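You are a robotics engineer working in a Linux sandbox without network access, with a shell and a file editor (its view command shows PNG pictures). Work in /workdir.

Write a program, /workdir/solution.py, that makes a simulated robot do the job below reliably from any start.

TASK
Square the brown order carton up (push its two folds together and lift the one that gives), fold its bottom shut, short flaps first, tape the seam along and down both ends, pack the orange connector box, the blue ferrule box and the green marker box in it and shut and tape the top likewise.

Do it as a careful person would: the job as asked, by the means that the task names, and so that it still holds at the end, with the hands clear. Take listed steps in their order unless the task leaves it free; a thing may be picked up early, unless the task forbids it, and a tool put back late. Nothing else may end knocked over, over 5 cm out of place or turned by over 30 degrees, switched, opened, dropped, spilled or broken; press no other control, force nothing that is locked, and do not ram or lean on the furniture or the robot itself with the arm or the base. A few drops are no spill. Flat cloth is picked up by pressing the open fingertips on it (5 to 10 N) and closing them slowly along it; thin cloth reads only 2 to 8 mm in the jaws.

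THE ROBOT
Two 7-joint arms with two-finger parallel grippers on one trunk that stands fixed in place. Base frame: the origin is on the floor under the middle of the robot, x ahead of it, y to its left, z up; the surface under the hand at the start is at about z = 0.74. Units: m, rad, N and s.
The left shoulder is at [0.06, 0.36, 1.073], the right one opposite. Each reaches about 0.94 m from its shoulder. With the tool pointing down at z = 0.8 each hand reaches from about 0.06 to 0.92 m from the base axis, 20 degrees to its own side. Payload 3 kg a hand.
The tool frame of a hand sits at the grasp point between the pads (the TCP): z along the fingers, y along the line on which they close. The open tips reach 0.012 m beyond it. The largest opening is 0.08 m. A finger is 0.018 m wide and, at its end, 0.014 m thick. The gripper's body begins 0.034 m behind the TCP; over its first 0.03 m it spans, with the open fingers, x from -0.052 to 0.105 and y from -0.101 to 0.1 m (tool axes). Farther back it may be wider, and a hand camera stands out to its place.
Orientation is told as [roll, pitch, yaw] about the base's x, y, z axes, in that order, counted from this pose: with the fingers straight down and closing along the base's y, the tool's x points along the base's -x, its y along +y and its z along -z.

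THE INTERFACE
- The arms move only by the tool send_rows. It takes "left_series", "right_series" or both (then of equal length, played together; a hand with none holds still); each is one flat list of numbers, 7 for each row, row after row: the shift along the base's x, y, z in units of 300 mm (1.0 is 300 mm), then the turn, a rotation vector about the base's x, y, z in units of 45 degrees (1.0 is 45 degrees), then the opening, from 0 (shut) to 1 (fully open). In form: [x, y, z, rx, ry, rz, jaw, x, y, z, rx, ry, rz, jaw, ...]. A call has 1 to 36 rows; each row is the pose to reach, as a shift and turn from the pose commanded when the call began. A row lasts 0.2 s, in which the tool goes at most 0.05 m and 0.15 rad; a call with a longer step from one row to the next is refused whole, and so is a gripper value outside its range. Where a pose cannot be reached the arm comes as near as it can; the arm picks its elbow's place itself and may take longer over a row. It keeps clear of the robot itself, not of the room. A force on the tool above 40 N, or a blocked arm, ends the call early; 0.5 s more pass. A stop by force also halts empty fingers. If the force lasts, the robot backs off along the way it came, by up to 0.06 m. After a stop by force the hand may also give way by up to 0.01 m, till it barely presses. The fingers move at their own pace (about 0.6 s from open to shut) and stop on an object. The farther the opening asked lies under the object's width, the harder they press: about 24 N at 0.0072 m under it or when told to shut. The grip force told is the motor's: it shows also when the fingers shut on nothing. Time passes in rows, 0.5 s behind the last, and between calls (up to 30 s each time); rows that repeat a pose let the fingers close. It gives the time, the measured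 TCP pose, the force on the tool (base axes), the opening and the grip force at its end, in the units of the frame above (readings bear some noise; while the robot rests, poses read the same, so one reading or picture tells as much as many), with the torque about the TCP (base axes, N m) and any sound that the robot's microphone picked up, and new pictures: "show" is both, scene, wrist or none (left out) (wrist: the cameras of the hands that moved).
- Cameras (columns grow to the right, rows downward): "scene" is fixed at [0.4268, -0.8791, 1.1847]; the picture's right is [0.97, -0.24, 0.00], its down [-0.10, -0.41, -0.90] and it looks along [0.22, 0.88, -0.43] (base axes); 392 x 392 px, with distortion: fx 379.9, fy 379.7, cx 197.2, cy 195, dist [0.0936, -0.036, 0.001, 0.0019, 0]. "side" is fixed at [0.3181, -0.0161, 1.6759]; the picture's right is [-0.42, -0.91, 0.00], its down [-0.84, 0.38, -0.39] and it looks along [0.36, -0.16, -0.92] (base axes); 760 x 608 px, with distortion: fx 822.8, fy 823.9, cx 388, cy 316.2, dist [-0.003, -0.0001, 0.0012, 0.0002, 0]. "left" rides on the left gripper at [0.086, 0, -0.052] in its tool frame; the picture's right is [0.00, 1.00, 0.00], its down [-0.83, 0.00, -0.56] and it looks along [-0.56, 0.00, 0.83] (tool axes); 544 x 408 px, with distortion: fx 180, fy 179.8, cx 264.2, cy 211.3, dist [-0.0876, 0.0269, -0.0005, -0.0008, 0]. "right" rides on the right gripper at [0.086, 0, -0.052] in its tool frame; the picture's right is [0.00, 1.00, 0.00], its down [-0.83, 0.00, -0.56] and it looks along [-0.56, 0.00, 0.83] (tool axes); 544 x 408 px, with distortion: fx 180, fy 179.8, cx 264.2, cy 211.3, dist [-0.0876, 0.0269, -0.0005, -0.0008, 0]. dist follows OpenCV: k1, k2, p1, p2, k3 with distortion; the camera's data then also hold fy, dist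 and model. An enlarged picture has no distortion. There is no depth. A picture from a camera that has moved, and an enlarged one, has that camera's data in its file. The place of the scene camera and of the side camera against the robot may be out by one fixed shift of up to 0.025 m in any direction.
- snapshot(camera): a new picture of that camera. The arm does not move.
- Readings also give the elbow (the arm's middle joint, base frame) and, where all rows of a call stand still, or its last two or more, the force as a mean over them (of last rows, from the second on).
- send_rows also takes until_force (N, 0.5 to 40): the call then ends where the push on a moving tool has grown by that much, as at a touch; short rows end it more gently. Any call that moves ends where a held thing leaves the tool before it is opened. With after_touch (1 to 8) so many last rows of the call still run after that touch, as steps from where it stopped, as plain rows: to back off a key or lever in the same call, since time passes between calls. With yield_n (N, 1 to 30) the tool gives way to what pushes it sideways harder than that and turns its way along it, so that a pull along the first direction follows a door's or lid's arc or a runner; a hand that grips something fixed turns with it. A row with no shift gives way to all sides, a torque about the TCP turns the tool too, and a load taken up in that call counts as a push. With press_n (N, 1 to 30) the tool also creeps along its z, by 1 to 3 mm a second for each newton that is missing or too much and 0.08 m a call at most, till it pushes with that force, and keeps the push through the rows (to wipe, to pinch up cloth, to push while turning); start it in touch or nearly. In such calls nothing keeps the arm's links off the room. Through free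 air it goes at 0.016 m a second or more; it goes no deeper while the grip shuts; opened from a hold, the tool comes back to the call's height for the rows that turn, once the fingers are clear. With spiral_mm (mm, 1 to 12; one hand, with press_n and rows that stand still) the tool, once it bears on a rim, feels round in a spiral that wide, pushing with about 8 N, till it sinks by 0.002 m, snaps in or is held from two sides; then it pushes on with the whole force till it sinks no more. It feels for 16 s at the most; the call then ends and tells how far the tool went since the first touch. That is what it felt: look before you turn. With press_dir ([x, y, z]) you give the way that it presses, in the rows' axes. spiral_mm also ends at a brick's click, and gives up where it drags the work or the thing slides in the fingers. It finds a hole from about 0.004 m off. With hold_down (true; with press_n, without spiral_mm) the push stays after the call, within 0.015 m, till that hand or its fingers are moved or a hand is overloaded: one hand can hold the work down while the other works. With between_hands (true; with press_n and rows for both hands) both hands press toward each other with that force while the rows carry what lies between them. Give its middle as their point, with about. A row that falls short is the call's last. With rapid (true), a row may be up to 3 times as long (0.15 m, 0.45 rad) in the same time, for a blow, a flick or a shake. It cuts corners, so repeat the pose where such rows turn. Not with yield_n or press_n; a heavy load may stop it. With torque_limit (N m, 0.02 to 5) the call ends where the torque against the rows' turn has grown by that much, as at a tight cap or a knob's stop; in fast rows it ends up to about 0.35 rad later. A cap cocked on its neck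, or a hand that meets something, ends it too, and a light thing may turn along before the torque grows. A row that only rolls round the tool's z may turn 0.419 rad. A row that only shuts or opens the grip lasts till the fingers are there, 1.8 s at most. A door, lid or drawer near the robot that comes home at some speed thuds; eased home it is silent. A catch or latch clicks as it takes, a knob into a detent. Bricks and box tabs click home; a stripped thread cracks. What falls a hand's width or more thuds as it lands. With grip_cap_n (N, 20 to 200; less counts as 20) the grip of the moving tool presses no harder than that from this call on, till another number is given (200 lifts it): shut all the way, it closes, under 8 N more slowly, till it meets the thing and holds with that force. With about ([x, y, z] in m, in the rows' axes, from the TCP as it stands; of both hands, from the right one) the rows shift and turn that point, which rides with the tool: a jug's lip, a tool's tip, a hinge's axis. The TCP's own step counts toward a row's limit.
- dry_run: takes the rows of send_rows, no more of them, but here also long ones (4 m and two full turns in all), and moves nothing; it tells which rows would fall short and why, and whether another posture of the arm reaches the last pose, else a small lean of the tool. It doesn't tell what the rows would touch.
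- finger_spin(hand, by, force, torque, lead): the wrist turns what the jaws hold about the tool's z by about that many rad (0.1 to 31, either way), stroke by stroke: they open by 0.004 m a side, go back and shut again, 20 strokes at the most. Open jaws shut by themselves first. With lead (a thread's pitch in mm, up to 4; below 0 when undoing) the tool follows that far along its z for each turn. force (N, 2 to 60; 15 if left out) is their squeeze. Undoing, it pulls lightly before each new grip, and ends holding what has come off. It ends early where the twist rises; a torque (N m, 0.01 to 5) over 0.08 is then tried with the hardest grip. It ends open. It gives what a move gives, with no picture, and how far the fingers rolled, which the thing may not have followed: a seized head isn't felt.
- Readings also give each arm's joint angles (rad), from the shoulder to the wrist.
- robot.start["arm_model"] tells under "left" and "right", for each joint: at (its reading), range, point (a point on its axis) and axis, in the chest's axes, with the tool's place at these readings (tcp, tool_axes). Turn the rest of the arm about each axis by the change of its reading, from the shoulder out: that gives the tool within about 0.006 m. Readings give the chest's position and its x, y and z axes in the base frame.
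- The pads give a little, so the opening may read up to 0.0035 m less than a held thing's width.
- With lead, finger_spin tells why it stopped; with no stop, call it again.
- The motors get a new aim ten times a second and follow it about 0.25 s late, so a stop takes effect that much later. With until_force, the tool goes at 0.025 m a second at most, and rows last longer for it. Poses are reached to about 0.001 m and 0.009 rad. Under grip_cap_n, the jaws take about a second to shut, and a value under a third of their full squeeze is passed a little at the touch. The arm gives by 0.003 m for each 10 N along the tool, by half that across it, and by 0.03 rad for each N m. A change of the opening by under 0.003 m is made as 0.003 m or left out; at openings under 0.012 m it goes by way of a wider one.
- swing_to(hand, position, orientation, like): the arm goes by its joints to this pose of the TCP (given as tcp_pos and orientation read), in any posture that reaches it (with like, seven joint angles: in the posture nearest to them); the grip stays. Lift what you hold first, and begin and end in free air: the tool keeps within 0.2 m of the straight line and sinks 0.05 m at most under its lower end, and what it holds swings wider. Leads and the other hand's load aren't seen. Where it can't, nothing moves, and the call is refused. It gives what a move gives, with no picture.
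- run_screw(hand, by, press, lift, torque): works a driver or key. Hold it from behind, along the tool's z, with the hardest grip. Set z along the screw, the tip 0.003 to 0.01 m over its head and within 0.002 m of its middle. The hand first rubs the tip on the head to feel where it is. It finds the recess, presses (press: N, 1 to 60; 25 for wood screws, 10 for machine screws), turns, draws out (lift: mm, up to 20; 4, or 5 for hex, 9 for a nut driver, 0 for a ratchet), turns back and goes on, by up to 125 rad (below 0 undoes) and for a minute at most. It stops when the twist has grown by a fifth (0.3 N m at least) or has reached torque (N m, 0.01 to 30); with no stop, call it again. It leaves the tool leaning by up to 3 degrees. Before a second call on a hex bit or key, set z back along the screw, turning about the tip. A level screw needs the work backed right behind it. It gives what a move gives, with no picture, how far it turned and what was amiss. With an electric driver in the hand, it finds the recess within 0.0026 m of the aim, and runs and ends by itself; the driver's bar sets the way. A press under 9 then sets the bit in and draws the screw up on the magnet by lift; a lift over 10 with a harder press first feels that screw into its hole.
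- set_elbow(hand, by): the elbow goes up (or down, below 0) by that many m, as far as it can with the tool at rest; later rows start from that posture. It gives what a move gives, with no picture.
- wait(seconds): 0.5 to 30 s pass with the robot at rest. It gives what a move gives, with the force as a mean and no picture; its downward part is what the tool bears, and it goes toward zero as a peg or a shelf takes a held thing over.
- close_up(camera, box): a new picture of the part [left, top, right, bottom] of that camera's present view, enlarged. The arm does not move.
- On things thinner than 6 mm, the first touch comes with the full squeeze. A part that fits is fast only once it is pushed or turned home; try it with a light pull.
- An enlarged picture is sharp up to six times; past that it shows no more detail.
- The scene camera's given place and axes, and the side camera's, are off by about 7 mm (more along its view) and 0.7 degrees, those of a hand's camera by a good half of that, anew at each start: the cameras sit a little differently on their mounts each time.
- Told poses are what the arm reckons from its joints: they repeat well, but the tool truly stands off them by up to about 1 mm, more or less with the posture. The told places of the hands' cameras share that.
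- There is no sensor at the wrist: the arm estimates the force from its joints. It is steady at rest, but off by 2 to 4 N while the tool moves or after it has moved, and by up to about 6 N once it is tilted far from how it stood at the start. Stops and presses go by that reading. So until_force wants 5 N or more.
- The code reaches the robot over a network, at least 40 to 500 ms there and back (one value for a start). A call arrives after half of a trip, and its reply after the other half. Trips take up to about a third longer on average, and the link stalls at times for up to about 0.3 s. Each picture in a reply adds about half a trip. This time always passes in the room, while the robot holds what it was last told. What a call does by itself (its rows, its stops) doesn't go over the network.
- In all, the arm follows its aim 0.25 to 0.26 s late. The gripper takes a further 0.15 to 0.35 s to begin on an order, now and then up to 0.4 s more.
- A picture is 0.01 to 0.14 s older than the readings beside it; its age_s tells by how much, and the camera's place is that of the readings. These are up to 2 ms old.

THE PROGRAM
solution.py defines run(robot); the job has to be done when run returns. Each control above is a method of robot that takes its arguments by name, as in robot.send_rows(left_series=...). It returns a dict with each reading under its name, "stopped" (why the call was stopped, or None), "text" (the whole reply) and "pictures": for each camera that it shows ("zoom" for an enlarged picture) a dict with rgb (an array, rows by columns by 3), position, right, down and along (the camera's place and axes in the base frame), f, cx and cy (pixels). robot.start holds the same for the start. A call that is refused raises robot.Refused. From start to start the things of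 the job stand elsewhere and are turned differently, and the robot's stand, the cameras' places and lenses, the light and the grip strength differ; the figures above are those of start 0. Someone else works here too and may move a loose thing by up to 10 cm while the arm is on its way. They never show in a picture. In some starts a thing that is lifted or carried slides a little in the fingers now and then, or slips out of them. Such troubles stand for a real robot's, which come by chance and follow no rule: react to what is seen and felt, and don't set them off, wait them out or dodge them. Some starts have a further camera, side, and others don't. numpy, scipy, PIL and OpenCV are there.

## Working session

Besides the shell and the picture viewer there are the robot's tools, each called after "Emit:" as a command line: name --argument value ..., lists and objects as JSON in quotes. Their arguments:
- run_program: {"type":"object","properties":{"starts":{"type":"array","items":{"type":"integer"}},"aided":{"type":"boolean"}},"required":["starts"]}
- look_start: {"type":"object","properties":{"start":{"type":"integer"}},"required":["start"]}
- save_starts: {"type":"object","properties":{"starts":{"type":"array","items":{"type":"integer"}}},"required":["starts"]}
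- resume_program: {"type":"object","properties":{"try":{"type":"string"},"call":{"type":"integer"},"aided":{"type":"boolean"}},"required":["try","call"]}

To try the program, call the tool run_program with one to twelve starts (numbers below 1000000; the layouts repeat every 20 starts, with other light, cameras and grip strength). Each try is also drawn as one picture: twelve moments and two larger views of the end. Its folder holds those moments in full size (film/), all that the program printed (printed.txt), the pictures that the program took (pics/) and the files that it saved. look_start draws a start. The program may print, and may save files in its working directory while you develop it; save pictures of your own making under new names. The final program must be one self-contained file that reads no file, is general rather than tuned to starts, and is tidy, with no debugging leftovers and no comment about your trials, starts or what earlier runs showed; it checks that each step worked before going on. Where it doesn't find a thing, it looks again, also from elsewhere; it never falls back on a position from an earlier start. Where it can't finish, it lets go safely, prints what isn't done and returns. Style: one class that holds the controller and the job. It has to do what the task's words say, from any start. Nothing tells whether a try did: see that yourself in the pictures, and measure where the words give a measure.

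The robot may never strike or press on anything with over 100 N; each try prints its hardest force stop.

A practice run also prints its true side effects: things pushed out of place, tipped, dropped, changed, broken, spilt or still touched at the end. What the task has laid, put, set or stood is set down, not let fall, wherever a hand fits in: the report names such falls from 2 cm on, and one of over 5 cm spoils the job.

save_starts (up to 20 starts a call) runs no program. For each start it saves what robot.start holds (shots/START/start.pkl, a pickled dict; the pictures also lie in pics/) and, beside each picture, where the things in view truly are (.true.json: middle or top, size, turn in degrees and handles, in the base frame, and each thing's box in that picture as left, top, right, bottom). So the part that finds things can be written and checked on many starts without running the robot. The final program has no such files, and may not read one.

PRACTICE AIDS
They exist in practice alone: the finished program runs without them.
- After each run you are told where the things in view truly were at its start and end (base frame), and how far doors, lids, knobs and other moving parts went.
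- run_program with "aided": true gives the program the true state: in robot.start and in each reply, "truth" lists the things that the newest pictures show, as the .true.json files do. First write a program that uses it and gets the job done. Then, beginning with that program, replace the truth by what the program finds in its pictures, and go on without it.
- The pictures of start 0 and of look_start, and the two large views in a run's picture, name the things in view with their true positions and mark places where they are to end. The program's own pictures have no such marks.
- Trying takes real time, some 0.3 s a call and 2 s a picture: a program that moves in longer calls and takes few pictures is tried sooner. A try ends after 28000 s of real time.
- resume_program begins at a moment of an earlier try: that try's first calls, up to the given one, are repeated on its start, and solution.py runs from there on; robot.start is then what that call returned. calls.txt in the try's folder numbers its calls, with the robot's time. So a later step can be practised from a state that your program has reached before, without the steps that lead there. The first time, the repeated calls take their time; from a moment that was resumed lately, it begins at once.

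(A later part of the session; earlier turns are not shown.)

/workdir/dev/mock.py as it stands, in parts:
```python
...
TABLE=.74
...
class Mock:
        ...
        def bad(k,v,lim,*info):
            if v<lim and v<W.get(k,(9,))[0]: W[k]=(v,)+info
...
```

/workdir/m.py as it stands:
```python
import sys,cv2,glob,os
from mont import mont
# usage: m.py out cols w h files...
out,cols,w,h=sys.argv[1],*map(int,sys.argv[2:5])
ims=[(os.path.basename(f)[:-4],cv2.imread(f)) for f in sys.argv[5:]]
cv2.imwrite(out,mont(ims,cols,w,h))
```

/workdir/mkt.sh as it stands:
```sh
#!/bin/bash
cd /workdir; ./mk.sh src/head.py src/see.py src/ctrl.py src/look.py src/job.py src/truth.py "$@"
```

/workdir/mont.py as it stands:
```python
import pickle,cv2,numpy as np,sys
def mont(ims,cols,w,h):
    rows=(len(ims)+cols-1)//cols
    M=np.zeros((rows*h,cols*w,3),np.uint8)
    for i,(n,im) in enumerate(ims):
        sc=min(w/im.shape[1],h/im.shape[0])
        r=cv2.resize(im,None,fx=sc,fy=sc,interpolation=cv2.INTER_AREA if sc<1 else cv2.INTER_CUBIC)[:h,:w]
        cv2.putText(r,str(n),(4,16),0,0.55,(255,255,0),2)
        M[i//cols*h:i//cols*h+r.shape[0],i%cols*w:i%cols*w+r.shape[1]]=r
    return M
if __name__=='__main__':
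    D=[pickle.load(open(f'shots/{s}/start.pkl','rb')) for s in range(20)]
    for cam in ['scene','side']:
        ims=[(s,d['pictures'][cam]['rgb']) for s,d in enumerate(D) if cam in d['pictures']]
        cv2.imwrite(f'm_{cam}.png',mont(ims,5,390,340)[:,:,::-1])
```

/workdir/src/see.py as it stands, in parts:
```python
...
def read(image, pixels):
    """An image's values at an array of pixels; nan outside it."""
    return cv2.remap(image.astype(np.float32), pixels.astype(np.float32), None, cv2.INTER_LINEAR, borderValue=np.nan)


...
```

```bash
cd /workdir && cat src/see.py src/look.py
```

```text
# -------------------------------------------------------------------- shape models
# A model is a list of convex parts, each a colour and its corner points, drawn in that order.

def block(low, high):
    return np.array(list(product(*zip(low, high))), float)


def disc(centre, radius, half_height):
    return np.array([centre + along(angle) * radius + Z * height
                     for angle in range(0, 360, 15) for height in (-half_height, half_height)])


def placed(parts, x, y, heading, rise=0.0):
    return [(colour, points @ turn(Z, heading).T + (x, y, TABLE + rise)) for colour, points in parts]


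def on_table(pose):
    """x, y and heading as a point on the table and a heading."""
    return np.array([pose[0], pose[1], TABLE]), pose[2]


def box_model(name, size):
    return [(name, block(np.multiply(size, (-0.5, -0.5, 0)), np.multiply(size, (0.5, 0.5, 1))))]


def flat_model():
    """The flat carton; the fold that gives lies along +x and a little off the table."""
    length, width = FLAT_HALF
    return [('card', np.vstack([block((-length + 0.001, -width, 0.003), (-length + 0.001, width, 0.005)),
                                block((SLOT, -width, 0.006), (length, width, 0.0125))]))]


def sleeve_model(angle):
    """The carton lying on a long wall, with its end walls at an angle to the table."""
    wall = turn(Y, -angle) @ X * HALF_SHORT
    floor = block((-EDGE, -FLAT_HALF[1], wall[2] + 0.003), (EDGE, FLAT_HALF[1], wall[2] + 0.003))
    return [('card', np.vstack([floor - wall, floor + wall]))]


def carton_model(height, skew, *flaps):
    """The standing carton; its upper flaps (far, left, near, right) are folded in by the given angles."""
    long, short = X * HALF_LONG, along(90 + skew) * (HALF_SHORT + 0.001)
    rim = np.array([long - short, long + short, short - long, -long - short]) + Z * (height - BOARD)
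    parts = [('card', np.vstack([rim, rim * (1, 1, 0)]))]
    for side, angle in enumerate(flaps):
        ends = rim[[side, (side + 1) % 4]] - Z * (BOARD, 0)[side % 2]
        crease = (ends[1] - ends[0]) / np.linalg.norm(ends[1] - ends[0])
        hinge = ends + np.outer((0.005, -0.005), crease)
        parts.append(('card', np.vstack([on_flap(hinge, np.cross(Z, crease), angle, radius, gap)
                                         for radius in (0, FLAP) for gap in (-0.001, 0.001)])))
    return parts


def gun_model(side=1):
    """Handle, roll and hub of the gun on the table; with side -1 it lies on its wrong face, side plate up."""
    parts = [('blue', block((-0.154, -0.028, -0.014), (-0.026, -0.006, 0.014))),
             ('orange', disc(ROLL, 0.0515, 0.024)), ('blue', disc(ROLL + Z * 0.025, 0.0365, 0.002))]
    if side < 0:
        plate = np.array([(-0.04, 0.025, 0.027), (0.066, 0.025, 0.027), (0.153, -0.053, 0.027), (-0.04, -0.031, 0.027)])
        parts = [(colour, points * (1, -1, 1) @ turn(Y, 4) - Z * 0.002) for colour, points in (*parts, ('pale', plate))]
    return [(colour, points + Z * GUN_HALF_WIDTH) for colour, points in parts]


# -------------------------------------------------------------------- fitting models to pictures

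def make_view(picture, mount, cut):
    """A hand picture without distortion, as one map per colour, cut off at a slope below its middle."""
    def above(values, level, width):
        return np.clip(0.5 + (values - level) / width, 0, 1)

    lens = np.array([[picture['f'], 0, picture['cx']], [0, picture['fy'], picture['cy']], [0, 0, 1]])
    white = np.median(picture['rgb'][-24:, 200:-200], axis=(0, 1))    # the gripper's body
    rgb = cv2.undistort(picture['rgb'], lens, np.array(picture['dist'], float)) * (white[1] / white)
    red, green, blue = np.log(rgb[:int(picture['cy'] + cut * picture['f'])] + 8).astype(np.float32).transpose(2, 0, 1)
    warmth = red - blue
    maps = {'orange': above(warmth, 0.85, 0.3), 'blue': above(-warmth, 0.3, 0.3),
            'green': above(green - np.maximum(red, blue), 0.15, 0.15)}
    maps['card'] = above(warmth, 0.3, 0.3) - above(warmth, 1.2, 0.3) / 2
    maps['pale'] = above(blue - np.percentile(blue, 30), 0.45, 0.3) * above(-warmth, -0.35, 0.2)
    for name in BOXES:
        own = maps[name.split()[0]]
        whole = np.minimum(own + maps['pale'] * cv2.dilate(own, np.ones((25, 25))), 1)
        maps[name] = cv2.morphologyEx(whole, cv2.MORPH_CLOSE, np.ones((5, 5)))
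    return dict(maps, warmth=warmth, light=green, lens=lens, mount=mount, position=np.array(picture['position']),
                axes=np.array([picture[key] for key in ('right', 'down', 'along')]))


def project(view, points):
    """The pixels of points; `mount` is the shift and turn by which the camera sits off its told place."""
    local = (points - view['position']) @ view['axes'].T - view['mount'][:3]
    pixels = (local + np.cross(view['mount'][3:], local)) @ view['lens'].T
    return pixels[..., :2] / np.maximum(pixels[..., 2:], 0.005)


def read(image, pixels):
    """An image's values at an array of pixels; nan outside it."""
    return cv2.remap(image.astype(np.float32), pixels.astype(np.float32), None, cv2.INTER_LINEAR, borderValue=np.nan)


def sample(views, colour, points):
    """The mean of a map at an array of points in space, over the views that show them; nan where none does."""
    values = np.array([read(view[colour], project(view, points)) for view in views])
    count = np.isfinite(values).sum(0)
    return np.nansum(values, 0) / np.where(count, count, np.nan)


def draw(view, parts):
    """One mask for each colour of a model."""
    masks = {colour: np.zeros(view['light'].shape, np.uint8) for colour, _ in parts}
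    for colour, points in parts:
        outline = cv2.convexHull(np.round(project(view, points) * 16).astype(np.int32))
        for other, mask in masks.items():
            cv2.fillConvexPoly(mask, outline, int(other == colour), shift=4)
    return masks


def match_outline(view, parts, reach):
    """Pairs points on a model's outlines with edges of their colour that lie within reach (pixels).

    Returns how many points are in view, and a function that tells how far a changed model misses the edges.
    """
    masks, offsets = draw(view, parts), np.arange(-reach - 2, reach + 3)
    pairs, in_view = [], 0
    for number, (colour, corners) in enumerate(parts):
        pixels = project(view, corners)
        ring = cv2.convexHull(pixels.astype(np.float32), returnPoints=False)[:, 0]
        sides = pixels[np.roll(ring, -1)] - pixels[ring]
        lengths = np.linalg.norm(sides, axis=1) + 1e-9
        counts = np.clip(lengths / 3, 1, 150).astype(int)
        part = np.concatenate([(np.arange(count) + 0.5) / count for count in counts])[:, None]
        start, end = (np.eye(len(corners))[np.repeat(ends, counts)] for ends in (ring, np.roll(ring, -1)))
        blends, normals = start + (end - start) * part, np.repeat(sides[:, ::-1] * (1, -1) / lengths[:, None], counts, 0)
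        spots = project(view, blends @ corners)
        lines = spots[:, None] + normals[:, None] * offsets[:, None]
        drawn, seen = read(masks[colour], lines), read(view[colour], lines)
        visible = drawn[:, reach] - drawn[:, reach + 4] > 0.7
        drops, middles = np.nan_to_num(seen[:, :-4] - seen[:, 4:]).clip(0), offsets[2:-2]
        best = middles[(drops * (1 - 0.4 * (middles / reach) ** 2)).argmax(1)]
        drops *= abs(middles - best[:, None]) <= 3
        good = visible & (drops.max(1) > 0.55)
        edges = (spots[good] * normals[good]).sum(1) + drops[good] @ middles / drops[good].sum(1)
        pairs.append((number, blends[good], normals[good], edges))
        in_view += visible.sum()
    return in_view, lambda view, parts: np.concatenate([
        (project(view, blends @ parts[number][1]) * normals).sum(1) - edges for number, blends, normals, edges in pairs])


def adjust(scene, start, spreads, reaches):
    """Changes the numbers that make a scene, a list of views with their models, till the outlines match.

    The spreads tell how far each number may be expected to be off. Returns the numbers, and the share
    of the outlines that then lies on edges.
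    """
    def miss(numbers):
        return np.concatenate([match(*seen) for match, seen in zip(matches, scene(*numbers))])

    numbers, spreads = np.array(start, float), np.array(spreads)
    for reach in reaches:
        in_view, matches = zip(*(match_outline(*seen, reach) for seen in scene(*numbers)))
        misses = miss(numbers)
        slopes = np.array([miss(numbers + step) - misses for step in np.diag(spreads) / 100]) * 100
        weighted = slopes * 0.1 / (1 + (misses * 4 / reach) ** 2)
        numbers -= spreads * np.linalg.solve(weighted @ slopes.T + np.eye(len(spreads)),
                                             weighted @ misses + (numbers - start) / spreads)
    return numbers, np.sum(abs(miss(numbers)) < 2.5) / max(sum(in_view), 20)


def fit(views, model, start, spreads, reaches=(24, 24, 16, 12, 8, 6, 5, 5)):
    return adjust(lambda *numbers: product(views, [model(*numbers)]), start, spreads, reaches)


def search(views, parts, around, reach):
    """The place and heading, within reach of a point, at which a model's plan covers its colours best."""
    cell, top = 0.004, TABLE + max(points[:, 2].max() for _, points in parts)
    half = int(max(np.linalg.norm(points[:, :2], axis=1).max() for _, points in parts) / cell) + 1
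    offsets = np.arange(-int(reach / cell) - half, int(reach / cell) + half + 1) * cell
    grid = np.dstack(np.broadcast_arrays(around[0] + offsets, around[1] + offsets[:, None], top))
    plans = {colour: np.nan_to_num(2 * sample(views, colour, grid) - 1, nan=-0.3).astype(np.float32) for colour, _ in parts}
    above = dict(light=np.zeros((2 * half + 1,) * 2), position=-Z * 100, axes=np.eye(3), mount=np.zeros(6),
                 lens=np.array([[100 / cell, 0, half], [0, 100 / cell, half], [0, 0, 1]]))
    found = []
    for heading in range(-180, 180, 4):
        score = sum(cv2.matchTemplate(plans[colour], mask.astype(np.float32), cv2.TM_CCORR)
                    for colour, mask in draw(above, placed(parts, 0, 0, heading)).items())
        row, column = np.unravel_index(score.argmax(), score.shape)
        found.append((score.max(), *grid[row + half, column + half, :2], heading))
    return max(found)[1:]


def locate(views, parts, around, reach):
    """Finds a rigid thing on the table: its x, y and heading, and how well it fits as far as it is in view."""
    pose, match = fit(views, partial(placed, parts), search(views, parts, around, reach), SPREADS, (10, 8, 6, 5, 5))
    middles = np.array([[corners.mean(0) for _, corners in placed(parts, *pose)]])
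    return pose, match * np.isfinite(sample(views, 'light', middles)).mean()


def locate_flat(views, around, reach):
    """Finds the flat carton; the dark slots between its flaps tell which way round it lies."""
    def darkness(heading):
        lines = np.array([[(SLOT + off, side * out, 0.0125) for off in np.linspace(-0.012, 0.012, 13)]
                          for side in (1, -1) for out in np.linspace(0.065, 0.115, 6)])
        light = np.array([sample([view], 'light', placed([(None, lines)], x, y, heading)[0][1]) for view in views])
        depth = np.median(light, -1) - light.min(-1)
        return np.nansum(depth) / max(np.isfinite(depth).sum(), 1)

    (x, y, heading), _ = locate(views, flat_model(), around, reach)
    heading = max(heading, heading + 180, key=darkness)
    return fit(views, partial(placed, flat_model()), (x, y, wrap(heading)), SPREADS, (6, 5, 5))


def handle_points(view):
    """Points along the top of the handle that the hand holds; its width in a row tells how far off it is."""
    (focal, _, middle), (_, _, level) = view['lens'][:2]
    column, lit = int(middle), view['light'] > 3.3
    blue = lit & (view['warmth'] < np.median(view['warmth'][lit[:, column], column]) + 0.3)
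    blue = binary_closing(blue, np.ones((1, 25))) & lit[:, [column]]
    depths = focal * HANDLE_WIDTH / np.maximum(blue[:, column:].argmin(1) + blue[:, column - 1::-1].argmin(1), 1)
    local = [(0, depth * (row - level) / focal, depth) for row, depth in enumerate(depths) if 0.026 < depth < 0.07]
    return view['position'] + (np.reshape(local, (-1, 3)) + view['mount'][:3]) @ view['axes']

    # ---------------------------------------------------------------- looking

    def look(self, *hands, cut=0.22):
        """Views of the hands' cameras; the usual cut leaves out the rows that show the fingers."""
        return [make_view(self.robot.snapshot(camera=hand)['pictures'][hand], self.mounts[hand], cut) for hand in hands]

    def overlook(self, centre, height, spread=0.17):
        """Brings the hands to either side above a place and returns their views of it."""
        self.move(*([to(centre + (-0.05, side * spread, height), leaning(X, 10), 1)] for side in (1, -1)))
        self.adopt_pose(HANDS)
        self.untwist(*HANDS)
        return self.look(*HANDS)

    def survey(self):
        """Finds the carton, the gun and the boxes and, from their known shapes, how the cameras sit."""
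        def scene(*numbers):
            mounts, poses = np.reshape(numbers[:12], (2, 6)), np.reshape(numbers[12:], (-1, 3))
            parts = [part for model, pose in zip(models, poses) for part in placed(model, *pose)]
            return [(dict(view, mount=mounts[index % 2]), parts) for index, view in enumerate(views)]

        models, views = [flat_model(), gun_model(), *(box_model(*box) for box in BOXES.items())], []
        for x, spread in ((0.47, 0.27), (0.58, 0.33), (0.38, 0.2)):
            views += self.overlook(np.array([x, -0.07, TABLE]), 0.36, spread)
            self.move([to(np.array([x + 0.03, spread - 0.07, 1.02]), upright(-90))],
                      [to(np.array([x + 0.03, -spread - 0.09, 1.06]), upright(90))])
            views += self.look(*HANDS)
            found = [locate_flat(views, (0.5, -0.1), 0.35), locate(views, models[1], RIGHT_SIDE, 0.3),
                     *(locate(views, model, LEFT_SIDE, 0.33) for model in models[2:])]
            if min(match for _, match in found) > 0.3:
                break
        else:
            raise RuntimeError('could not find the carton, the tape gun and all three boxes')
        numbers, _ = adjust(scene, np.concatenate([np.zeros(12), *(pose for pose, _ in found)]),
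                            MOUNT_SPREADS * 2 + SPREADS * len(found), (10, 8, 6, 5, 5))
        self.mounts = dict(zip(HANDS, numbers[:12].reshape(2, 6)))
        (self.centre, self.heading), self.gun, *boxes = map(on_table, numbers[12:].reshape(-1, 3))
        self.boxes = dict(zip(BOXES, boxes))

    def seek(self, hand, models, around):
        """Which of some models lies near a place, and how; looks again from higher up and from either side."""
        for place in (None, (-0.06, 0), (-0.06, 0.12), (-0.06, -0.12), (-0.2, 0)):
            if place:
                self.move(**{hand: [to(self.aim[hand][0] * (1, 1, 0) + Z * (TABLE + 0.34), jaw=1),
                                    to(np.clip(around + (*place, 0.34), *OUTLOOK[hand]), upright())]})
            views = self.look(hand)
            found = {key: locate(views, parts, around, 0.3 if place else 0.13) for key, parts in models.items()}
            best = max(found, key=lambda key: found[key][1])
            if found[best][1] > 0.5:
                return best, on_table(found[best][0])
        raise RuntimeError('lost sight of what the %s hand was to take' % hand)

    def find_box(self, name):
        """Finds a box, which may have tipped onto its side."""
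        length, width, height = BOXES[name]
        models = {size: box_model(name, size) for size in ((length, width, height), (length, height, width))}
        self.sizes[name], self.boxes[name] = self.seek('left', models, self.boxes[name][0])

    def box_between_fingers(self, name):
        centre, heading = self.boxes[name]
        (x, y, *_), match = fit(self.look('left'), partial(placed, box_model(name, self.sizes[name])),
                                (*centre[:2], heading, 0), (*SPREADS, 0.003))
        return match > 0.3 and np.hypot(x - centre[0], y - centre[1]) < 0.008

    def find_gun(self, hand):
        self.gun_side, self.gun = self.seek(hand, {side: gun_model(side) for side in (1, -1)}, self.gun[0])

    def handle_in_fingers(self):
        """Height and tilt of the gun's handle in the right hand."""
        position, rotation = self.pose('right')
        x, _, z = ((handle_points(*self.look('right', cut=0.7)) - position) @ rotation).T
        if len(x) < 100:    # it has swung too near the camera to be seen
            return np.array([0.01, 16])
        slope, height = theilslopes(-z, x, method='joint')[:2]
        return np.array([height, np.degrees(np.arctan(slope))])

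    def find_flat_carton(self):
        """Looks at the flat carton from both sides, from higher up if need be."""
        for height, reach in ((0.23, 0.13), (0.36, 0.35)):
            self.move(*([to(self.centre + (0, side * 0.17, height), leaning(-side * Y, 15), 1)] for side in (1, -1)))
            self.adopt_pose(HANDS)
            self.untwist(*HANDS)
            pose, match = locate_flat(self.look(*HANDS), self.centre, reach)
            if match > 0.35:
                self.centre, self.heading = on_table(pose)
                return
        raise RuntimeError('lost sight of the flat carton')

    def fit_carton(self, views, model, guess, spreads):
        """Fits a model near the carton's last place, then farther off; returns its own numbers if it is there."""
        for off in product((0, -0.06, 0.06), (0, -0.06, 0.06), (0, -30, 30)):
            numbers, match = fit(views, lambda x, y, heading, *own: placed(model(*own), x, y, heading),
                                 (*np.add((*self.centre[:2], self.heading), off), *guess), SPREADS + spreads)
            if match > 0.65:
                self.centre, self.heading = on_table(numbers[:3])
                return numbers[3:]
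        return None

    def find_carton(self, short, long, back=0.0):
        """Finds the standing carton and its flaps' angles, expected as given; returns the views."""
        def misfit(side, angle):
            flaps = np.where(np.arange(4) == side, angle, self.flaps)
            parts = placed(carton_model(self.height, skew, *flaps), *self.centre[:2], self.heading)
            return sum(abs(draw(view, parts)['card'] - view['card']).sum() for view in views) + 8 * abs(angle - self.flaps[side])

        for rise, flaps in ((0.17, (short, long) * 2), (0.22, (short, long) * 2), (0.17, self.flaps)):
            views = self.overlook(self.centre - X * back, self.height + rise + 0.06 * (long < 90))
            found = self.fit_carton(views, partial(carton_model, self.height), (0, *flaps), (8, 3, 3, 3, 3))
            if found is not None:
                skew, self.flaps = found[0], found[1:]
                self.flaps = np.array([min((self.flaps[side], *range(-60, 91, 10)), key=partial(misfit, side)) for side in range(4)])
                return views
        raise RuntimeError('the carton is not as it should be')

    def near_half_taped(self, views):
        """Whether tape shows all along the seam's near half and down the near wall."""
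        top, ahead, left = self.axes(self.height)
        line = np.array([*(top - ahead * place for place in np.linspace(0, EDGE - 0.01, 12)),
                         *(top - ahead * EDGE - Z * drop for drop in np.linspace(0.012, LEG - 0.012, 4))])
        warmth = sample(views, 'warmth', line[:, None] + left * np.array([-0.009, 0.009, -0.05, 0.05])[:, None])
        return np.all(warmth[:, :2].min(1) - warmth[:, 2:].mean(1) > 0.12)

    def boxes_inside(self, views):
        """The boxes whose colour shows in the carton's opening."""
        opening = placed([('opening', block((-0.1, -0.07, self.height), (0.1, 0.07, self.height)))], *self.centre[:2], self.heading)
        return {name for name in BOXES
                if sum((draw(view, opening)['opening'] * view[name.split()[0]]).sum() for view in views) > 60}
```

```bash
cd /workdir && cat src/truth.py dev/z3.py; ls runs | tail -20
```

```text
import os, sys, pickle, time
np.set_printoptions(precision=4, suppress=True, linewidth=170)
MOCK = '/mock/' in os.getcwd()
def print(*a):
    import builtins
    with open('log.txt', 'a') as f: builtins.print(*a, file=f)
def where():
    f = sys._getframe(2); out = []
    while f and len(out) < 2:
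        n = f.f_code.co_name
        if n not in ('move', 'move_both', 'carry', 'send', 'run', '<listcomp>', '<genexpr>', 'repeat', 'reach', 'look'): out.append(n)
        f = f.f_back
    return '<'.join(out)
class Dev(CartonPacker):
    """Logging only."""
    def __init__(s, robot):
        s.truth = {}; s.k = 0; s.t0 = time.time(); os.makedirs('views', exist_ok=True)
        super().__init__(robot); s.note(robot.start)
    def note(s, r):
        for t in r.get('truth') or []: s.truth[t['name'].replace('brown order ', '')] = dict(t, n=s.robot.i)
        return r
    def send(s, series, **kw):
        aim = dict(s.aim); s.robot.label = where()
        try: super().send(series, **kw)
        finally:
            r = s.note(s.reading); o = '#%d t%.0f %s' % (s.robot.i, r['t'], where())
            for h in series:
                e = (s.pose(h)[0] - aim[h][0]) * 1000
                o += ' |%s p%s' % (h[0], np.round(s.pose(h)[0], 3))
                if np.abs(e).max() > 1.2 and 'between_hands' not in kw: o += ' e%s' % np.round(e, 1)
                if np.abs(r[h + '_contact_force']).max() > 4.5: o += ' F%s' % np.round(r[h + '_contact_force'], 0)
                if r[h + '_grasp_force'] > 5: o += ' w%.1f g%.0f M%s' % (r[h + '_grip_width'] * 1000, r[h + '_grasp_force'], np.round(r[h + '_moment'], 1))
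            print(o, *[l[:150] for l in r['text'].split('\n') if l.startswith('heard') or 'out of reach' in l], (r['stopped'] or '')[:110])
    def look(s, *hands, cut=.22):
        if MOCK: return [s.robot.snapshot(camera=h) for h in hands]
        pics = [s.note(s.robot.snapshot(camera=h))['pictures'][h] for h in hands]; s.k += 1; kind = where().replace('overlook<', '').split('<')[0]
        state = {k: getattr(s, k) for k in ('centre', 'heading', 'height', 'flaps', 'gun', 'boxes', 'sizes', 'mounts', 'gun_side')}
        pickle.dump((kind, pics, dict(state, hands=hands), s.truth, s.reading), open('views/%03d_%s.pkl' % (s.k, kind), 'wb'))
        return [make_view(p, s.mounts[h], cut) for p, h in zip(pics, hands)]
    def off(s, name, pose, period=360):
        t = s.truth.get(name)
        if not t: return '%s %.0f' % (np.round(pose[0][:2], 3), pose[1])
        return 'err %s %.1f z%.3f tilt%.0f age%d' % (np.round((pose[0][:2] - t['centre'][:2]) * 1000, 1), wrap(pose[1] - t['yaw'], period), t['centre'][2], t['tilt'], s.robot.i - t['n'])
    def true_flat(s):
        t = s.truth['carton back wall']; p = np.array([*t['centre'][:2], TABLE]); a = t['axis']; yaw = np.degrees(np.arctan2(a[0], -a[1]))
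        return p - along(yaw) * .08, yaw
    def flat_off(s):
        if 'carton back wall' not in s.truth: return '%s %.0f' % (np.round(s.centre[:2], 3), s.heading)
        c, h = s.true_flat(); return 'err %s %.1f' % (np.round((s.centre - c)[:2] * 1000, 1), wrap(s.heading - h))
    def survey(s):
        t = time.process_time(); super().survey()
        print('    V%d survey cpu%.1f flat' % (s.k, time.process_time() - t), s.flat_off(), 'gun', s.off('blue tape gun', s.gun), *(s.off(n, s.boxes[n], 180) for n in BOXES), *(np.round(m * 1000) for m in s.mounts.values()))
    def find_box(s, name):
        super().find_box(name); print('    V%d' % s.k, name, s.off(name, s.boxes[name], 180), s.sizes[name] if s.sizes[name] != BOXES[name] else '')
    def box_between_fingers(s, name):
        r = super().box_between_fingers(name); print('    V%d between' % s.k, r, s.off(name, s.boxes[name], 180)); return r
    def find_gun(s, hand):
        super().find_gun(hand); print('    V%d gun side' % s.k, s.gun_side, np.round(s.gun[0][:2], 3), round(s.gun[1]), s.off('blue tape gun', s.gun))
    def handle_in_fingers(s):
        r = super().handle_in_fingers(); print('    V%d handle %.1f mm %.1f deg' % (s.k, r[0] * 1000, r[1])); return r
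    def find_flat_carton(s):
        super().find_flat_carton(); print('    V%d flat' % s.k, np.round(s.centre[:2], 3), '%.1f' % s.heading, s.flat_off())
    def carton_off(s, g):
        o = '%s %.1f d%s %.1f' % (np.round(s.centre[:2], 3), s.heading, np.round((s.centre - g[0])[:2] * 1000), wrap(s.heading - g[1]))
        W = ['carton %s wall' % k for k in ('left', 'right')]
        if all(k in s.truth for k in W):
            l, r = (np.array(s.truth[k]['centre']) for k in W); h = np.degrees(np.arctan2(*(r - l)[1::-1]))
            o += ' err%s %.1f age%d' % (np.round((s.centre - (l + r) / 2)[:2] * 1000, 1), wrap(s.heading - h, 180), s.robot.i - min(s.truth[k]['n'] for k in W))
        return o
    def fit_carton(s, views, model, guess, spreads):
        g = s.centre, s.heading; t = time.process_time(); r = super().fit_carton(views, model, guess, spreads)
        print('    V%d carton' % s.k, s.carton_off(g), None if r is None else np.round(r), 'cpu%.1f' % (time.process_time() - t)); return r
    def find_carton(s, *a, **kw):
        r = super().find_carton(*a, **kw)
        print('       flaps', np.round(s.flaps), ' '.join('%s=%.0f' % (''.join(w[0] if w != 'back' else 'k' for w in n.split()[1:]), t['now']) for n, t in sorted(s.truth.items()) if 'now' in t)); return r
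    def near_half_taped(s, views):
        r = super().near_half_taped(views); print('    V%d taped' % s.k, r)
        if not MOCK: s.robot.snapshot(camera='scene')
        return r
    def boxes_inside(s, views):
        r = super().boxes_inside(views); print('    V%d inside' % s.k, r); return r
class Blind(Dev):
    """For the kinematic mock: believes its guesses."""
    def survey(s):
        global locate, locate_flat, adjust, fit, sample
        s.truth.setdefault('blue tape gun', dict(centre=[.55, -.52, .77], yaw=15, tilt=0, n=0))
        s.truth.setdefault('carton back wall', dict(centre=[.574, .005, .74], axis=[-.17, -.99, 0], n=0))
        c, h = s.true_flat(); poses = [(*c[:2], h), *((*s.truth[n]['centre'][:2], s.truth[n]['yaw']) for n in ('blue tape gun', *BOXES))]
        W = int(os.environ.get('WORST', 0)); it = iter([(p, 0) for p in poses] * 2 * W + [(p, 1) for p in poses])
        locate = locate_flat = lambda *a: next(it); adjust = lambda scene, start, *a: (start, 1)
        super().survey()
        def locate(views, parts, around, reach):
            gun = parts[0][0] == 'blue'; s.miss = getattr(s, 'miss', 0) + 1
            if W and s.miss % 30 in range(1, 9): return (0, 0, 0), 0
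            if gun: return (*s.gun[0][:2], s.gun[1]), 0.9 - 0.1 * ((parts[0][1][0, 1] > 0) != (getattr(s, 'flip', 0) > 0))
            return (*around[:2], s.boxes[parts[0][0]][1]), 1
        def locate_flat(views, around, reach): return (*s.centre[:2], s.heading), float(reach > .2 or not W)
        def fit(views, model, start, *a): return np.array(start, float), 1
    def find_carton(s, short, long, back=0.0):
        s.flaps = np.array((short, long) * 2)
        for rise in (0.17, 0.22)[:1 + int(os.environ.get('WORST', 0))]: v = s.overlook(s.centre - X * back, s.height + rise + 0.06 * (long < 90))
        return v
    def handle_in_fingers(s): s.look('right'); s.nh = getattr(s, 'nh', 0) + 1; return np.array([0, float(os.environ.get('TIP', 0)) * (s.nh % 4 == 2)])
    def near_half_taped(s, views): return True
    def boxes_inside(s, views): return set(BOXES)
    def tape_down(s):
        super().tape_down()
        if os.environ.get('DROP'):
            x, y, h, f = eval(os.environ['DROP']); s.fell = np.array([x, y, TABLE]), h; s.flip = f; s.robot.rb.r['right_grip_width'] = 0; raise InterruptedError('right hand')
    def find_gun(s, hand):
        if getattr(s, 'fell', None): s.gun, s.fell = s.fell, None
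        super().find_gun(hand)
    def pass_gun(s):
        super().pass_gun(); s.flip = 0
def run(robot):
    (Blind if MOCK else Dev)(robot).run()

class _Flips(Dev):
    """Lays the gun on its wrong face, to practise the recovery."""
    def flip(s, place, heading):
        s.repeat(partial(s.take_gun, 'right'), 'take')
        s.move(right=[to(s.aim['right'][0] + Z * .05, pace=BRISK), to(GUN_WAY), to(HAND_OVER, frame(Y, Z))])
        grip = HAND_OVER + Z * .028
        s.move([to(grip + Y * 0.2, frame(-Y, Z), 0.8), to(grip + Y * 0.06), to(grip, pace=EASY)])
        print('left has it', s.grip_handle('left', np.array([-.07, .017, -.002])))
        s.move(right=[*[to(jaw=0.8)] * 5, to(HAND_OVER - Y * 0.1, pace=BRISK), to(MAKE_WAY, upright())]); s.untwist('right')
        s.lay_gun_down('left', np.array([*place, TABLE + .004]), heading, to(GUN_WAY, upright(45)))
        s.move([to(s.aim['left'][0] * (1, 1, 0) + Z * 1.08), to(REST['left'], upright())]); s.untwist('left')
        s.move(right=[to(np.array([place[0], min(place[1], -.25), .95]))])
        raise InterruptedError('right hand')
    def run(s):
        s.erect(); s.move([to(REST['left'], upright())], [to(REST['right'], upright())])
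        cases = [((.48, -.3), 20), ((.48, -.25), -45), ((.46, -.3), 65), ((.5, -.22), -100)]
        k = int(s.robot.start['left_tcp_pos'][0] * 1e4)
        for i in range(3):
            with s.minding_gun(): s.flip(*cases[(k + i) % 4])
            t = s.truth['blue tape gun']; print('FLIPPED', t['centre'], t['yaw'], t['tilt'], 'seen', s.gun_side)
            s.repeat(s.gun_is_home, 'home', 10); t = s.truth['blue tape gun']; print('HOME', s.robot.i, t['centre'], t['yaw'], t['tilt'], s.gun_home)
def run(robot):
    d = _Flips(robot)
    try: d.run()
    except d.failures as e:
        print('FAILED', e)
        for c in ('scene', 'right'): d.note(robot.snapshot(camera=c))
        print(d.truth['blue tape gun'])
049_start3
049_start6
049_start9
050_start100
050_start101
050_start102
050_start103
050_start104
050_start105
050_start106
050_start107
050_start108
050_start109
050_start110
050_start111
051_start110
052_start110
053_start101
053_start105
053_start111
```

```bash
cd /workdir && ls runs/053_start105 runs/053_start105/film | head -40; tail -32 runs/053_start105/log.txt | cut -c1-230
```

```text
runs/053_start105:
calls.txt
film
film.png
log.txt
pics
printed.txt
rep
solution.py
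views

runs/053_start105/film:
00_0s.png
01_19s.png
02_38s.png
03_67s.png
04_88s.png
05_110s.png
06_134s.png
07_160s.png
08_194s.png
09_246s.png
10_294s.png
11_330s.png
    V17 gun side 1 [ 0.616 -0.446] 13 err [1.  2.9] -0.1 z0.769 tilt0 age0
HOME 92 [0.615, -0.449, 0.769] 13.0 0 (array([ 0.6165, -0.4464,  0.74  ]), np.float64(12.324505091403006))
#93 t244 over_gun<take_gun |r p[ 0.579 -0.472  0.937] 
    V18 gun side 1 [ 0.616 -0.446] 13 err [1.  2.7] -0.1 z0.769 tilt0 age0
#95 t246 take_gun<flip |r p[ 0.579 -0.472  0.822] 
#96 t249 take_gun<flip |r p[ 0.579 -0.473  0.767] 
#97 t251 grip_handle<take_gun |r p[ 0.579 -0.473  0.767] w22.1 g22 M[-0.1 -0.   0.1] 
#98 t257 flip<<module> |r p[ 0.47  -0.181  1.08 ] F[ 3.  1. -8.] w22.1 g22 M[0.4 0.2 0.3] 
#99 t262 flip<<module> |l p[ 0.47  -0.18   1.108] F[-0.  1. -5.] 
#100 t264 grip_handle<flip |l p[ 0.47  -0.18   1.108] F[ 1.  1. -5.] w22.1 g23 M[-0.3  0.1 -0.3] 
left has it True
#101 t270 flip<<module> |r p[ 0.44  -0.661  1.08 ] 
#102 t278 lay_gun_down<flip |l p[ 0.442 -0.188  0.891] 
#103 t282 flip<<module> |l p[0.449 0.281 1.08 ] e[-0.8  1.4 -0.4] 
#104 t284 flip<<module> |r p[ 0.48  -0.249  0.95 ] 
#105 t286 minding_gun<__exit__ |l p[0.45 0.28 1.08] |r p[ 0.45 -0.28  1.08] 
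    V19 gun side -1 [ 0.481 -0.246] -44 err [2.  1.5] 0.6 z0.767 tilt176 age0
FLIPPED [0.479, -0.248, 0.767] -45.0 176 seen -1
#107 t290 gun_is_home<<module> |r p[ 0.441 -0.659  1.08 ] e[ 1.3  1.1 -0.1] 
#108 t294 over_gun<take_gun |l p[ 0.454 -0.194  0.932] e[0.8 1.3 0.7] 
    V20 gun side -1 [ 0.48 -0.25] -45 err [ 1.1 -1.9] 0.1 z0.767 tilt176 age0
#110 t297 take_gun<gun_is_home |l p[ 0.452 -0.198  0.815] 
#111 t300 take_gun<gun_is_home |l p[ 0.452 -0.198  0.761] 
#112 t302 grip_handle<take_gun |l p[ 0.452 -0.198  0.761] w22.1 g22 M[ 0.  -0.2  0.1] 
#113 t303 gun_is_home<<module> |l p[ 0.452 -0.198  0.791] F[-2. -0. -6.] w22.1 g23 M[ 0.2 -0.  -0.1] 
#114 t309 pass_gun<gun_is_home |l p[ 0.47  -0.179  1.08 ] F[ -2.   1. -10.] w22.1 g22 M[-0.2  0.1  0. ] 
#115 t315 pass_gun<gun_is_home |r p[ 0.471 -0.18   1.113] 
#116 t316 grip_handle<pass_gun |r p[ 0.471 -0.18   1.113] w21.8 g22 M[0.3 0.3 0.3] 
#117 t323 pass_gun<gun_is_home |l p[0.45  0.28  1.079] 
#118 t329 lay_gun_down<put_gun_back |r p[ 0.535 -0.484  0.78 ] e[   2.2   -1.8 -106.5] stopped in row 26 (right hand): the force on the tool passed its limit at 40 N (the readings are from after th
FAILED stopped in row 26 (right hand): the force on the tool passed its limit at 40 N (the readings are from after the stop); the commanded pose is now the measured one
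{'name': 'blue tape gun', 'centre': [0.617, -0.448, 0.769], 'size': [0.307, 0.125, 0.058], 'yaw': 13.0, 'tilt': 0, 'foot_top_z': [0.74, 0.798], 'handles': [[0.529, -0.486, 0.769]], 'n': 120}
```

```bash
cd /workdir && python m.py v.png 4 330 330 runs/053_start105/film/0[4-9]* runs/053_start105/film/1* && cat runs/053_start105/calls.txt | sed -n 55,90p | cut -c1-110; cat dev/mock.py | head -80
```

```text
55 128.7 s send_rows
56 133.7 s send_rows
57 134.7 s send_rows
58 135.1 s snapshot
59 135.6 s snapshot
60 138.8 s send_rows
61 140.8 s send_rows
62 141.2 s snapshot
63 144.1 s send_rows
64 147.1 s send_rows
65 149.2 s send_rows
66 154.9 s send_rows
67 160.1 s send_rows
68 161.9 s send_rows
69 168.3 s send_rows
70 170.8 s swing_to
71 177.3 s send_rows
72 182.2 s send_rows
73 185.0 s swing_to
74 187.6 s send_rows
75 189.6 s send_rows
76 190.0 s snapshot
77 193.8 s send_rows
78 197.4 s send_rows
79 197.8 s snapshot
80 199.9 s send_rows
81 202.9 s send_rows
82 205.2 s send_rows
83 206.4 s send_rows
84 210.5 s send_rows
85 216.6 s send_rows
86 218.2 s send_rows
87 225.2 s send_rows
88 232.7 s send_rows
89 234.7 s send_rows
90 239.8 s swing_to
"""Kinematics-only stand-in: catches crashes, joint limits and near misses before a real try."""
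import warnings; warnings.simplefilter("ignore")
import sys,os,json,glob,runpy,shutil,copy
sys.path.insert(0,'/workdir/dev')
from kin import *
TABLE=.74
LEAF={17:(.723,-.205,-90),9:(.777,-.247,-83),3:(.786,-.177,-101),16:(.8,-.28,-90),13:(.823,-.071,-95),10:(.857,-.126,-85)}
def leafd(P,L):
    Q=(P-A(L[0],L[1],TABLE))@rz(L[2]+90); x=np.abs(Q[:,0]); h=Q[:,2]
    t=np.clip(((x-.096)*-.096+h*.265)/(.096**2+.265**2),0,1); d=np.hypot(x-(.096-.096*t),h-.265*t)
    ins=(x<.096-.362*h); d=np.where(ins,-d,d); b=np.abs(Q[:,1])-.21
    return np.where((d>0)&(b>0),np.hypot(d,b),np.maximum(d,b))
def spheres(h,q,gun):
    p,R,P,AX=ARM[h].fk(q); T=lambda *a:p+R@A(*a); g=lambda *a:p+R@R0@(A(*a)-A(-.042,-.017,0))
    S=[(P[3]+(P[4]-P[3])*t,.065,'fore') for t in(0,.3,.6)]+[(P[4],.06,'wr'),(P[4]+AX[5]*.07,.055,'wr+'),(P[4]-AX[5]*.07,.055,'wr-'),(T(0,0,-.26),.05,'l7'),(T(0,0,-.2),.05,'l7'),(T(0,0,-.14),.046,'fl')]
    S+=[(T(0,y,z),.024,'body') for y in(-.08,-.03,.03,.08) for z in(-.058,-.09)]+[(T(.1,0,-.062),.014,'cam'),(T(0,.047,0),.009,'tip'),(T(0,-.047,0),.009,'tip')]
    if gun: S+=[(g(.033,.01,0),.053,'roll'),(g(-.14,-.017,0),.02,'tail'),(g(-.1,-.017,0),.02,'tail'),(g(.14,-.05,0),.025,'nose'),(g(.14,0,0),.025,'nose')]
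    return np.array([s[0] for s in S]),np.array([s[1] for s in S]),[s[2] for s in S]
ALL={}
class Refused(Exception): pass
class Mock:
    Refused=Refused
    def __init__(s,n):
        s.start=pickle.load(open('/workdir/shots/%d/start.pkl'%(n%20),'rb')); s.lay=n%20
        th={}
        for f in glob.glob('/workdir/shots/%d/pics/*.true.json'%(n%20)):
            for t in json.load(open(f))['things']: th[t['name']]=t
        s.start['truth']=list(th.values()); s.load(s.start); s.pics=s.start['pictures']; s.n=0
    def load(s,r):
        s.r={k:copy.copy(v) for k,v in r.items() if k not in('pictures','truth')}
        s.q={h:np.array(r[h+'_joint angles']) for h in ARM}
        s.pose={h:(np.array(r[h+'_tcp_pos']),Rot.from_euler('xyz',r[h+'_orientation']).as_matrix()@R0) for h in ARM}
    def out(s,dt=0,pics={}):
        s.r['t']+=dt; s.r['text']='heard: rip snap'; s.r['stopped']=None; s.n+=1
        for h in ARM:
            p,R=s.pose[h]; s.r[h+'_tcp_pos']=list(p); s.r[h+'_orientation']=list(Rot.from_matrix(R@R0.T).as_euler('xyz')); s.r[h+'_joint angles']=list(s.q[h])
        return dict(s.r,pictures=pics)
    def label(s):
        f=sys._getframe(2); out=[]
        while f and len(out)<2:
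            n=f.f_code.co_name
            if n not in('move','move_both','carry','send','run','call','<module>','repeat','<genexpr>','reach'): out.append(n)
            f=f.f_back
        return '<'.join(out)
    def send_rows(s,**kw):
        ser={h:np.array(kw[h+'_series']).reshape(-1,7) for h in ARM if h+'_series' in kw}; n=len(next(iter(ser.values())))
        assert n<=36,'too many rows'; base=dict(s.pose); W={}; lab=s.label()
        def bad(k,v,lim,*info):
            if v<lim and v<W.get(k,(9,))[0]: W[k]=(v,)+info
        for i in range(n):
            for h,rows in ser.items():
                r=rows[i]; dR=Rot.from_rotvec(r[3:6]*np.pi/4).as_matrix(); p=base[h][0]+r[:3]*.3; R=dR@base[h][1]
                if 'about' in kw: M=base['right'][0]+kw['about']; p=M+r[:3]*.3+dR@(base[h][0]-M)
                assert np.linalg.norm(p-s.pose[h][0])<.0501 and np.linalg.norm(rv(R@s.pose[h][1].T))<.1501 and 0<=r[6]<=1,'row too long'
                s.q[h],e=ARM[h].ik(p,R,s.q[h],ns=.1); s.pose[h]=(p,R); s.r[h+"_grip_width"]=r[6]*.08 if r[6] else(.049 if h=='left' and 'gun' not in lab else .022)
                bad(h+' margin',ARM[h].margin(s.q[h]) if e<1e-3 else -e,.12,i,s.q[h].round(1),p.round(2))
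            S={h:spheres(h,s.q[h],h=='right' and s.r['right_grip_width']==.022 and 'flat' not in lab) for h in ARM}
            for h in ser:
                P,r,nm=S[h]
                for k,L in LEAF.items():
                    if k==s.lay or not any(w in lab for w in('survey','flat','box','gun','clear')) and 'tape_' not in lab or ('tape_' in lab and P[-1,1]>-.1):
                        d=leafd(P,L)-r; bad(h+' leaf',d.min(),.025,i,k,nm[d.argmin()])
                d=np.where([k in('tip','roll','nose','tail') for k in nm],9,P[:,2]-r-TABLE); bad(h+' table',d.min(),.008,i,nm[d.argmin()])
                d=np.hypot(P[:,0]+.05,P[:,1])-.025-r; bad(h+' mast',d.min(),.03,i,nm[d.argmin()])
                bad(h+' elbow',ARM[h].fk(s.q[h])[2][3][2]-1,.17,i,s.q[h].round(1))
            D=np.linalg.norm(S['left'][0][:,None]-S['right'][0][None],axis=2)-S['left'][1][:,None]-S['right'][1][None]; a,b=np.unravel_index(D.argmin(),D.shape)
            bad('spheres',D.min(),.03,i,S['left'][2][a],S['right'][2][b])
            g=gap(s.q['left'],s.q['right']); bad('arms',g[0],.03,i,*g[1:])
        for k,w in W.items():
            key=(lab.split('<')[0],k)
            if w[0]<ALL.get(key,(9,))[0]: ALL[key]=(w[0],'L%d #%d row %s'%(s.lay,s.n+1,' '.join(map(str,w[1:]))))
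        if os.environ.get('V') and os.environ['V'] in lab: sys.stdout.write('#%d %s %s\n'%(s.n+1,lab,' '.join(h[0]+str(s.q[h].round(1)) for h in ser)))
        return s.out(n*.2+.8)
    def swing_to(s,hand,position,orientation,like=None):
        R=Rot.from_euler('xyz',orientation).as_matrix()@R0; p=np.array(position)
        q,e=ARM[hand].ik(p,R,np.array(like) if like else s.q[hand],it=100,ns=0)
        for _ in range(15 if like else 0): q,e=ARM[hand].ik(p,R,q+.4*(np.array(like)-q))
        s.swings=getattr(s,'swings',0)+1; q0=s.q[hand]; s.q[hand]=q; s.pose[hand]=(p,R)
        if os.environ.get('V') and os.environ['V'] in s.label(): sys.stdout.write('#%d swing %s %s %s\n'%(s.n+1,hand,q0.round(1),q.round(1)))
        if e>1e-3: sys.stdout.write('MOCK swing fails\n')
```

View /workdir/v.png

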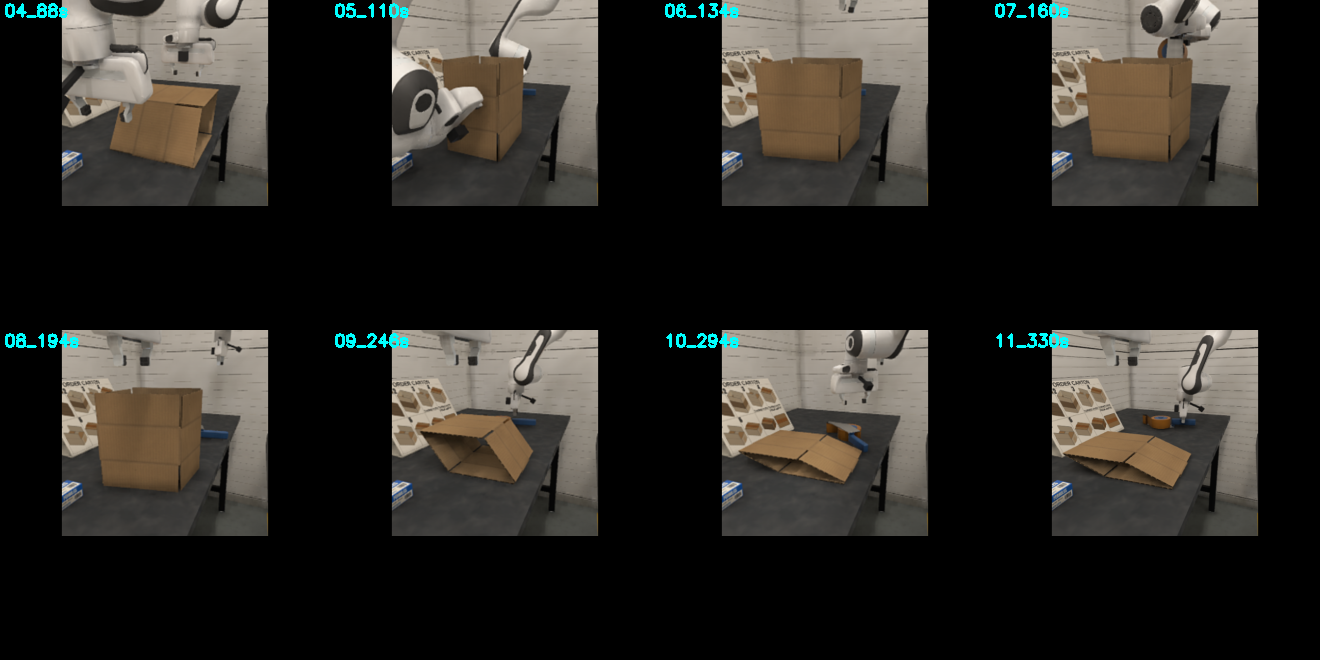

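```bash
cd /workdir && grep -n "^#7[5-9]\|^#8\|^#9[01]" runs/053_start105/log.txt | cut -c1-170; sed -n 80,120p dev/mock.py
```

```text
63:#75 t190 minding_gun<__exit__ |l p[0.449 0.28  1.081] |r p[ 0.45 -0.28  1.08] 
66:#77 t194 gun_is_home<<module> |r p[ 0.441 -0.659  1.08 ] 
67:#78 t197 over_gun<take_gun |l p[ 0.421 -0.302  0.931] 
69:#80 t200 take_gun<gun_is_home |l p[ 0.427 -0.3    0.817] 
70:#81 t203 take_gun<gun_is_home |l p[ 0.426 -0.3    0.761] 
71:#82 t205 grip_handle<take_gun |l p[ 0.427 -0.299  0.761] w22.1 g22 M[-0.1 -0.   0.2] 
72:#83 t206 gun_is_home<<module> |l p[ 0.426 -0.299  0.791] F[-2.  0. -6.] w22.1 g22 M[ 0.   0.1 -0. ] 
73:#84 t210 pass_gun<gun_is_home |l p[ 0.47  -0.179  1.081] F[-3.  3. -8.] w22.1 g22 M[-0.2  0.   0.1] 
74:#85 t217 pass_gun<gun_is_home |r p[ 0.471 -0.18   1.113] 
75:#86 t218 grip_handle<pass_gun |r p[ 0.47  -0.18   1.113] w21.8 g22 M[0.3 0.3 0.4] 
76:#87 t225 pass_gun<gun_is_home |l p[0.45  0.279 1.08 ] e[ 0.2 -1.2  0. ] 
77:#88 t233 lay_gun_down<put_gun_back |r p[ 0.534 -0.483  0.886] 
78:#89 t235 gun_is_home<<module> |l p[0.45 0.28 1.08] 
79:#91 t242 over_gun<gun_is_home |r p[ 0.579 -0.472  0.937] 
        if e>1e-3: sys.stdout.write('MOCK swing fails\n')
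        return s.out(3)
    def set_elbow(s,**kw): return s.out(2)
    def wait(s,seconds): return s.out(seconds)
    def pic(s,c):
        p=dict(s.pics.get(c,s.pics['scene']))
        if c in ARM:
            t,R=s.pose[c]; p.update(position=t+R@CAM,right=R[:,1],down=R@A(-.83,0,-.56),along=R@CAMDIR)
        return p
    def snapshot(s,camera): return s.out(.3,{camera:s.pic(camera)})
    def close_up(s,camera,box): return s.out(.3,{'zoom':s.pic(camera)})
for n in map(int,sys.argv[1:]):
    d='/tmp/mock/0_start%d'%n; shutil.rmtree(d,ignore_errors=True); os.makedirs(d); os.chdir(d)
    m=Mock(n); runpy.run_path('/workdir/solution.py')['run'](m); t=open('log.txt').read() if os.path.exists('log.txt') else ''
    sys.stdout.write('mock %d: calls %d, t %.0f swings %d %s\n'%(n,m.n,m.r['t'],getattr(m,'swings',0),t[t.index('Traceback'):] if 'Traceback' in t else '')); shutil.rmtree('rep'); shutil.rmtree('views',ignore_errors=True)
for k,v in ALL.items(): sys.stdout.write(' '.join(('%s %s %.3f %s'%(*k,*v)).split())+'\n')
```

```bash
cd /workdir && python - <<'E'
s=open('dev/mock.py').read()
if "' carton'" not in s:
    s=s.replace("                d=np.hypot(P[:,0]+.05","""                if any(w in lab for w in('pass_gun','gun_is_home','lay_gun','over_gun','take_gun','minding','seek')) and not('tape_near' in lab and h=='left'):
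                    Q=np.abs((P-A(.5,.12,TABLE))@rz(12))-A(.116,.086,float(os.environ.get('CH',.245))); d=np.linalg.norm(Q.clip(0),axis=1)+np.minimum(Q.max(1),0)-r; bad(h+' carton',d.min(),.06,i,nm[d.argmin()],P[d.argmin()].round(2),s.q[h].round(1))
                d=np.hypot(P[:,0]+.05""")
    open('dev/mock.py','w').write(s)
E
./mkt.sh && for d in '.48,-.3,20,1' '.48,-.25,-45,1' '.5,-.2,-100,0'; do echo $d; DROP=$d python dev/mock.py 5 | grep -i "carton\|pass_gun\|mock"; done
```

```text
.48,-.3,20,1
mock 5: calls 331, t 828 swings 35 
over_gun left carton 0.006 L5 #149 row 6 tip [0.43 0.01 1. ] [ 0.3 0.1 0.5 2.2 -0. 0.9 1. ]
pass_gun left carton 0.034 L5 #99 row 10 wr+ [0.41 0.01 1.07] [-0. 0.6 1.1 2. 0.7 0.3 1.3]
pass_gun left elbow 0.083 L5 #158 row 0 [-0.4 1.6 1.8 2.1 1.1 -0.2 0.6]
pass_gun spheres -0.015 L5 #158 row 0 tip roll
pass_gun arms 0.009 L5 #264 row 4 fing fing
minding_gun left carton 0.023 L5 #248 row 0 tip [0.63 0.22 0.98] [-0.1 0.9 0.6 1.1 -0. 1.9 -2.5]
.48,-.25,-45,1
mock 5: calls 331, t 832 swings 35 
over_gun left carton 0.001 L5 #93 row 6 tip [0.47 0.02 0.99] [ 0.4 0.1 0.4 2.2 -0.1 0.9 0.3]
take_gun left carton 0.028 L5 #96 row 3 fore [ 0.36 -0.01 1.07] [ 0.7 0.9 0.3 1.6 -0.4 0.7 0.4]
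grip_handle left carton 0.028 L5 #97 row 0 fore [ 0.36 -0.01 1.07] [ 0.7 0.9 0.3 1.6 -0.4 0.7 0.4]
pass_gun left carton 0.045 L5 #102 row 0 l7 [0.47 0.08 1.08] [-0.1 0.4 0.9 2.1 2. 0.8 0.5]
pass_gun spheres -0.015 L5 #321 row 0 tip roll
pass_gun arms 0.009 L5 #156 row 21 fing fing
minding_gun left carton 0.023 L5 #248 row 0 tip [0.63 0.22 0.98] [-0.1 0.9 0.6 1.1 -0. 1.9 -2.5]
.5,-.2,-100,0
mock 5: calls 351, t 822 swings 35 
over_gun left carton -0.002 L5 #154 row 7 tip [0.52 0.03 0.99] [ 0.4 0.1 0.3 2.2 -0. 0.9 -0.4]
take_gun left carton 0.022 L5 #268 row 2 wr+ [ 0.51 -0.04 0.99] [ 0.6 0.8 0.3 1.7 -0.3 0.7 -0.7]
grip_handle left carton 0.022 L5 #269 row 0 wr+ [ 0.51 -0.04 0.97] [ 0.6 0.8 0.3 1.7 -0.3 0.7 -0.7]
lay_gun_down left carton 0.032 L5 #271 row 0 wr+ [ 0.5 -0.05 1. ] [ 0.7 0.8 0.3 1.7 -0.3 0.7 -0.5]
minding_gun left carton 0.023 L5 #258 row 0 tip [0.63 0.22 0.98] [-0.1 0.9 0.6 1.1 -0. 1.9 -2.5]
```

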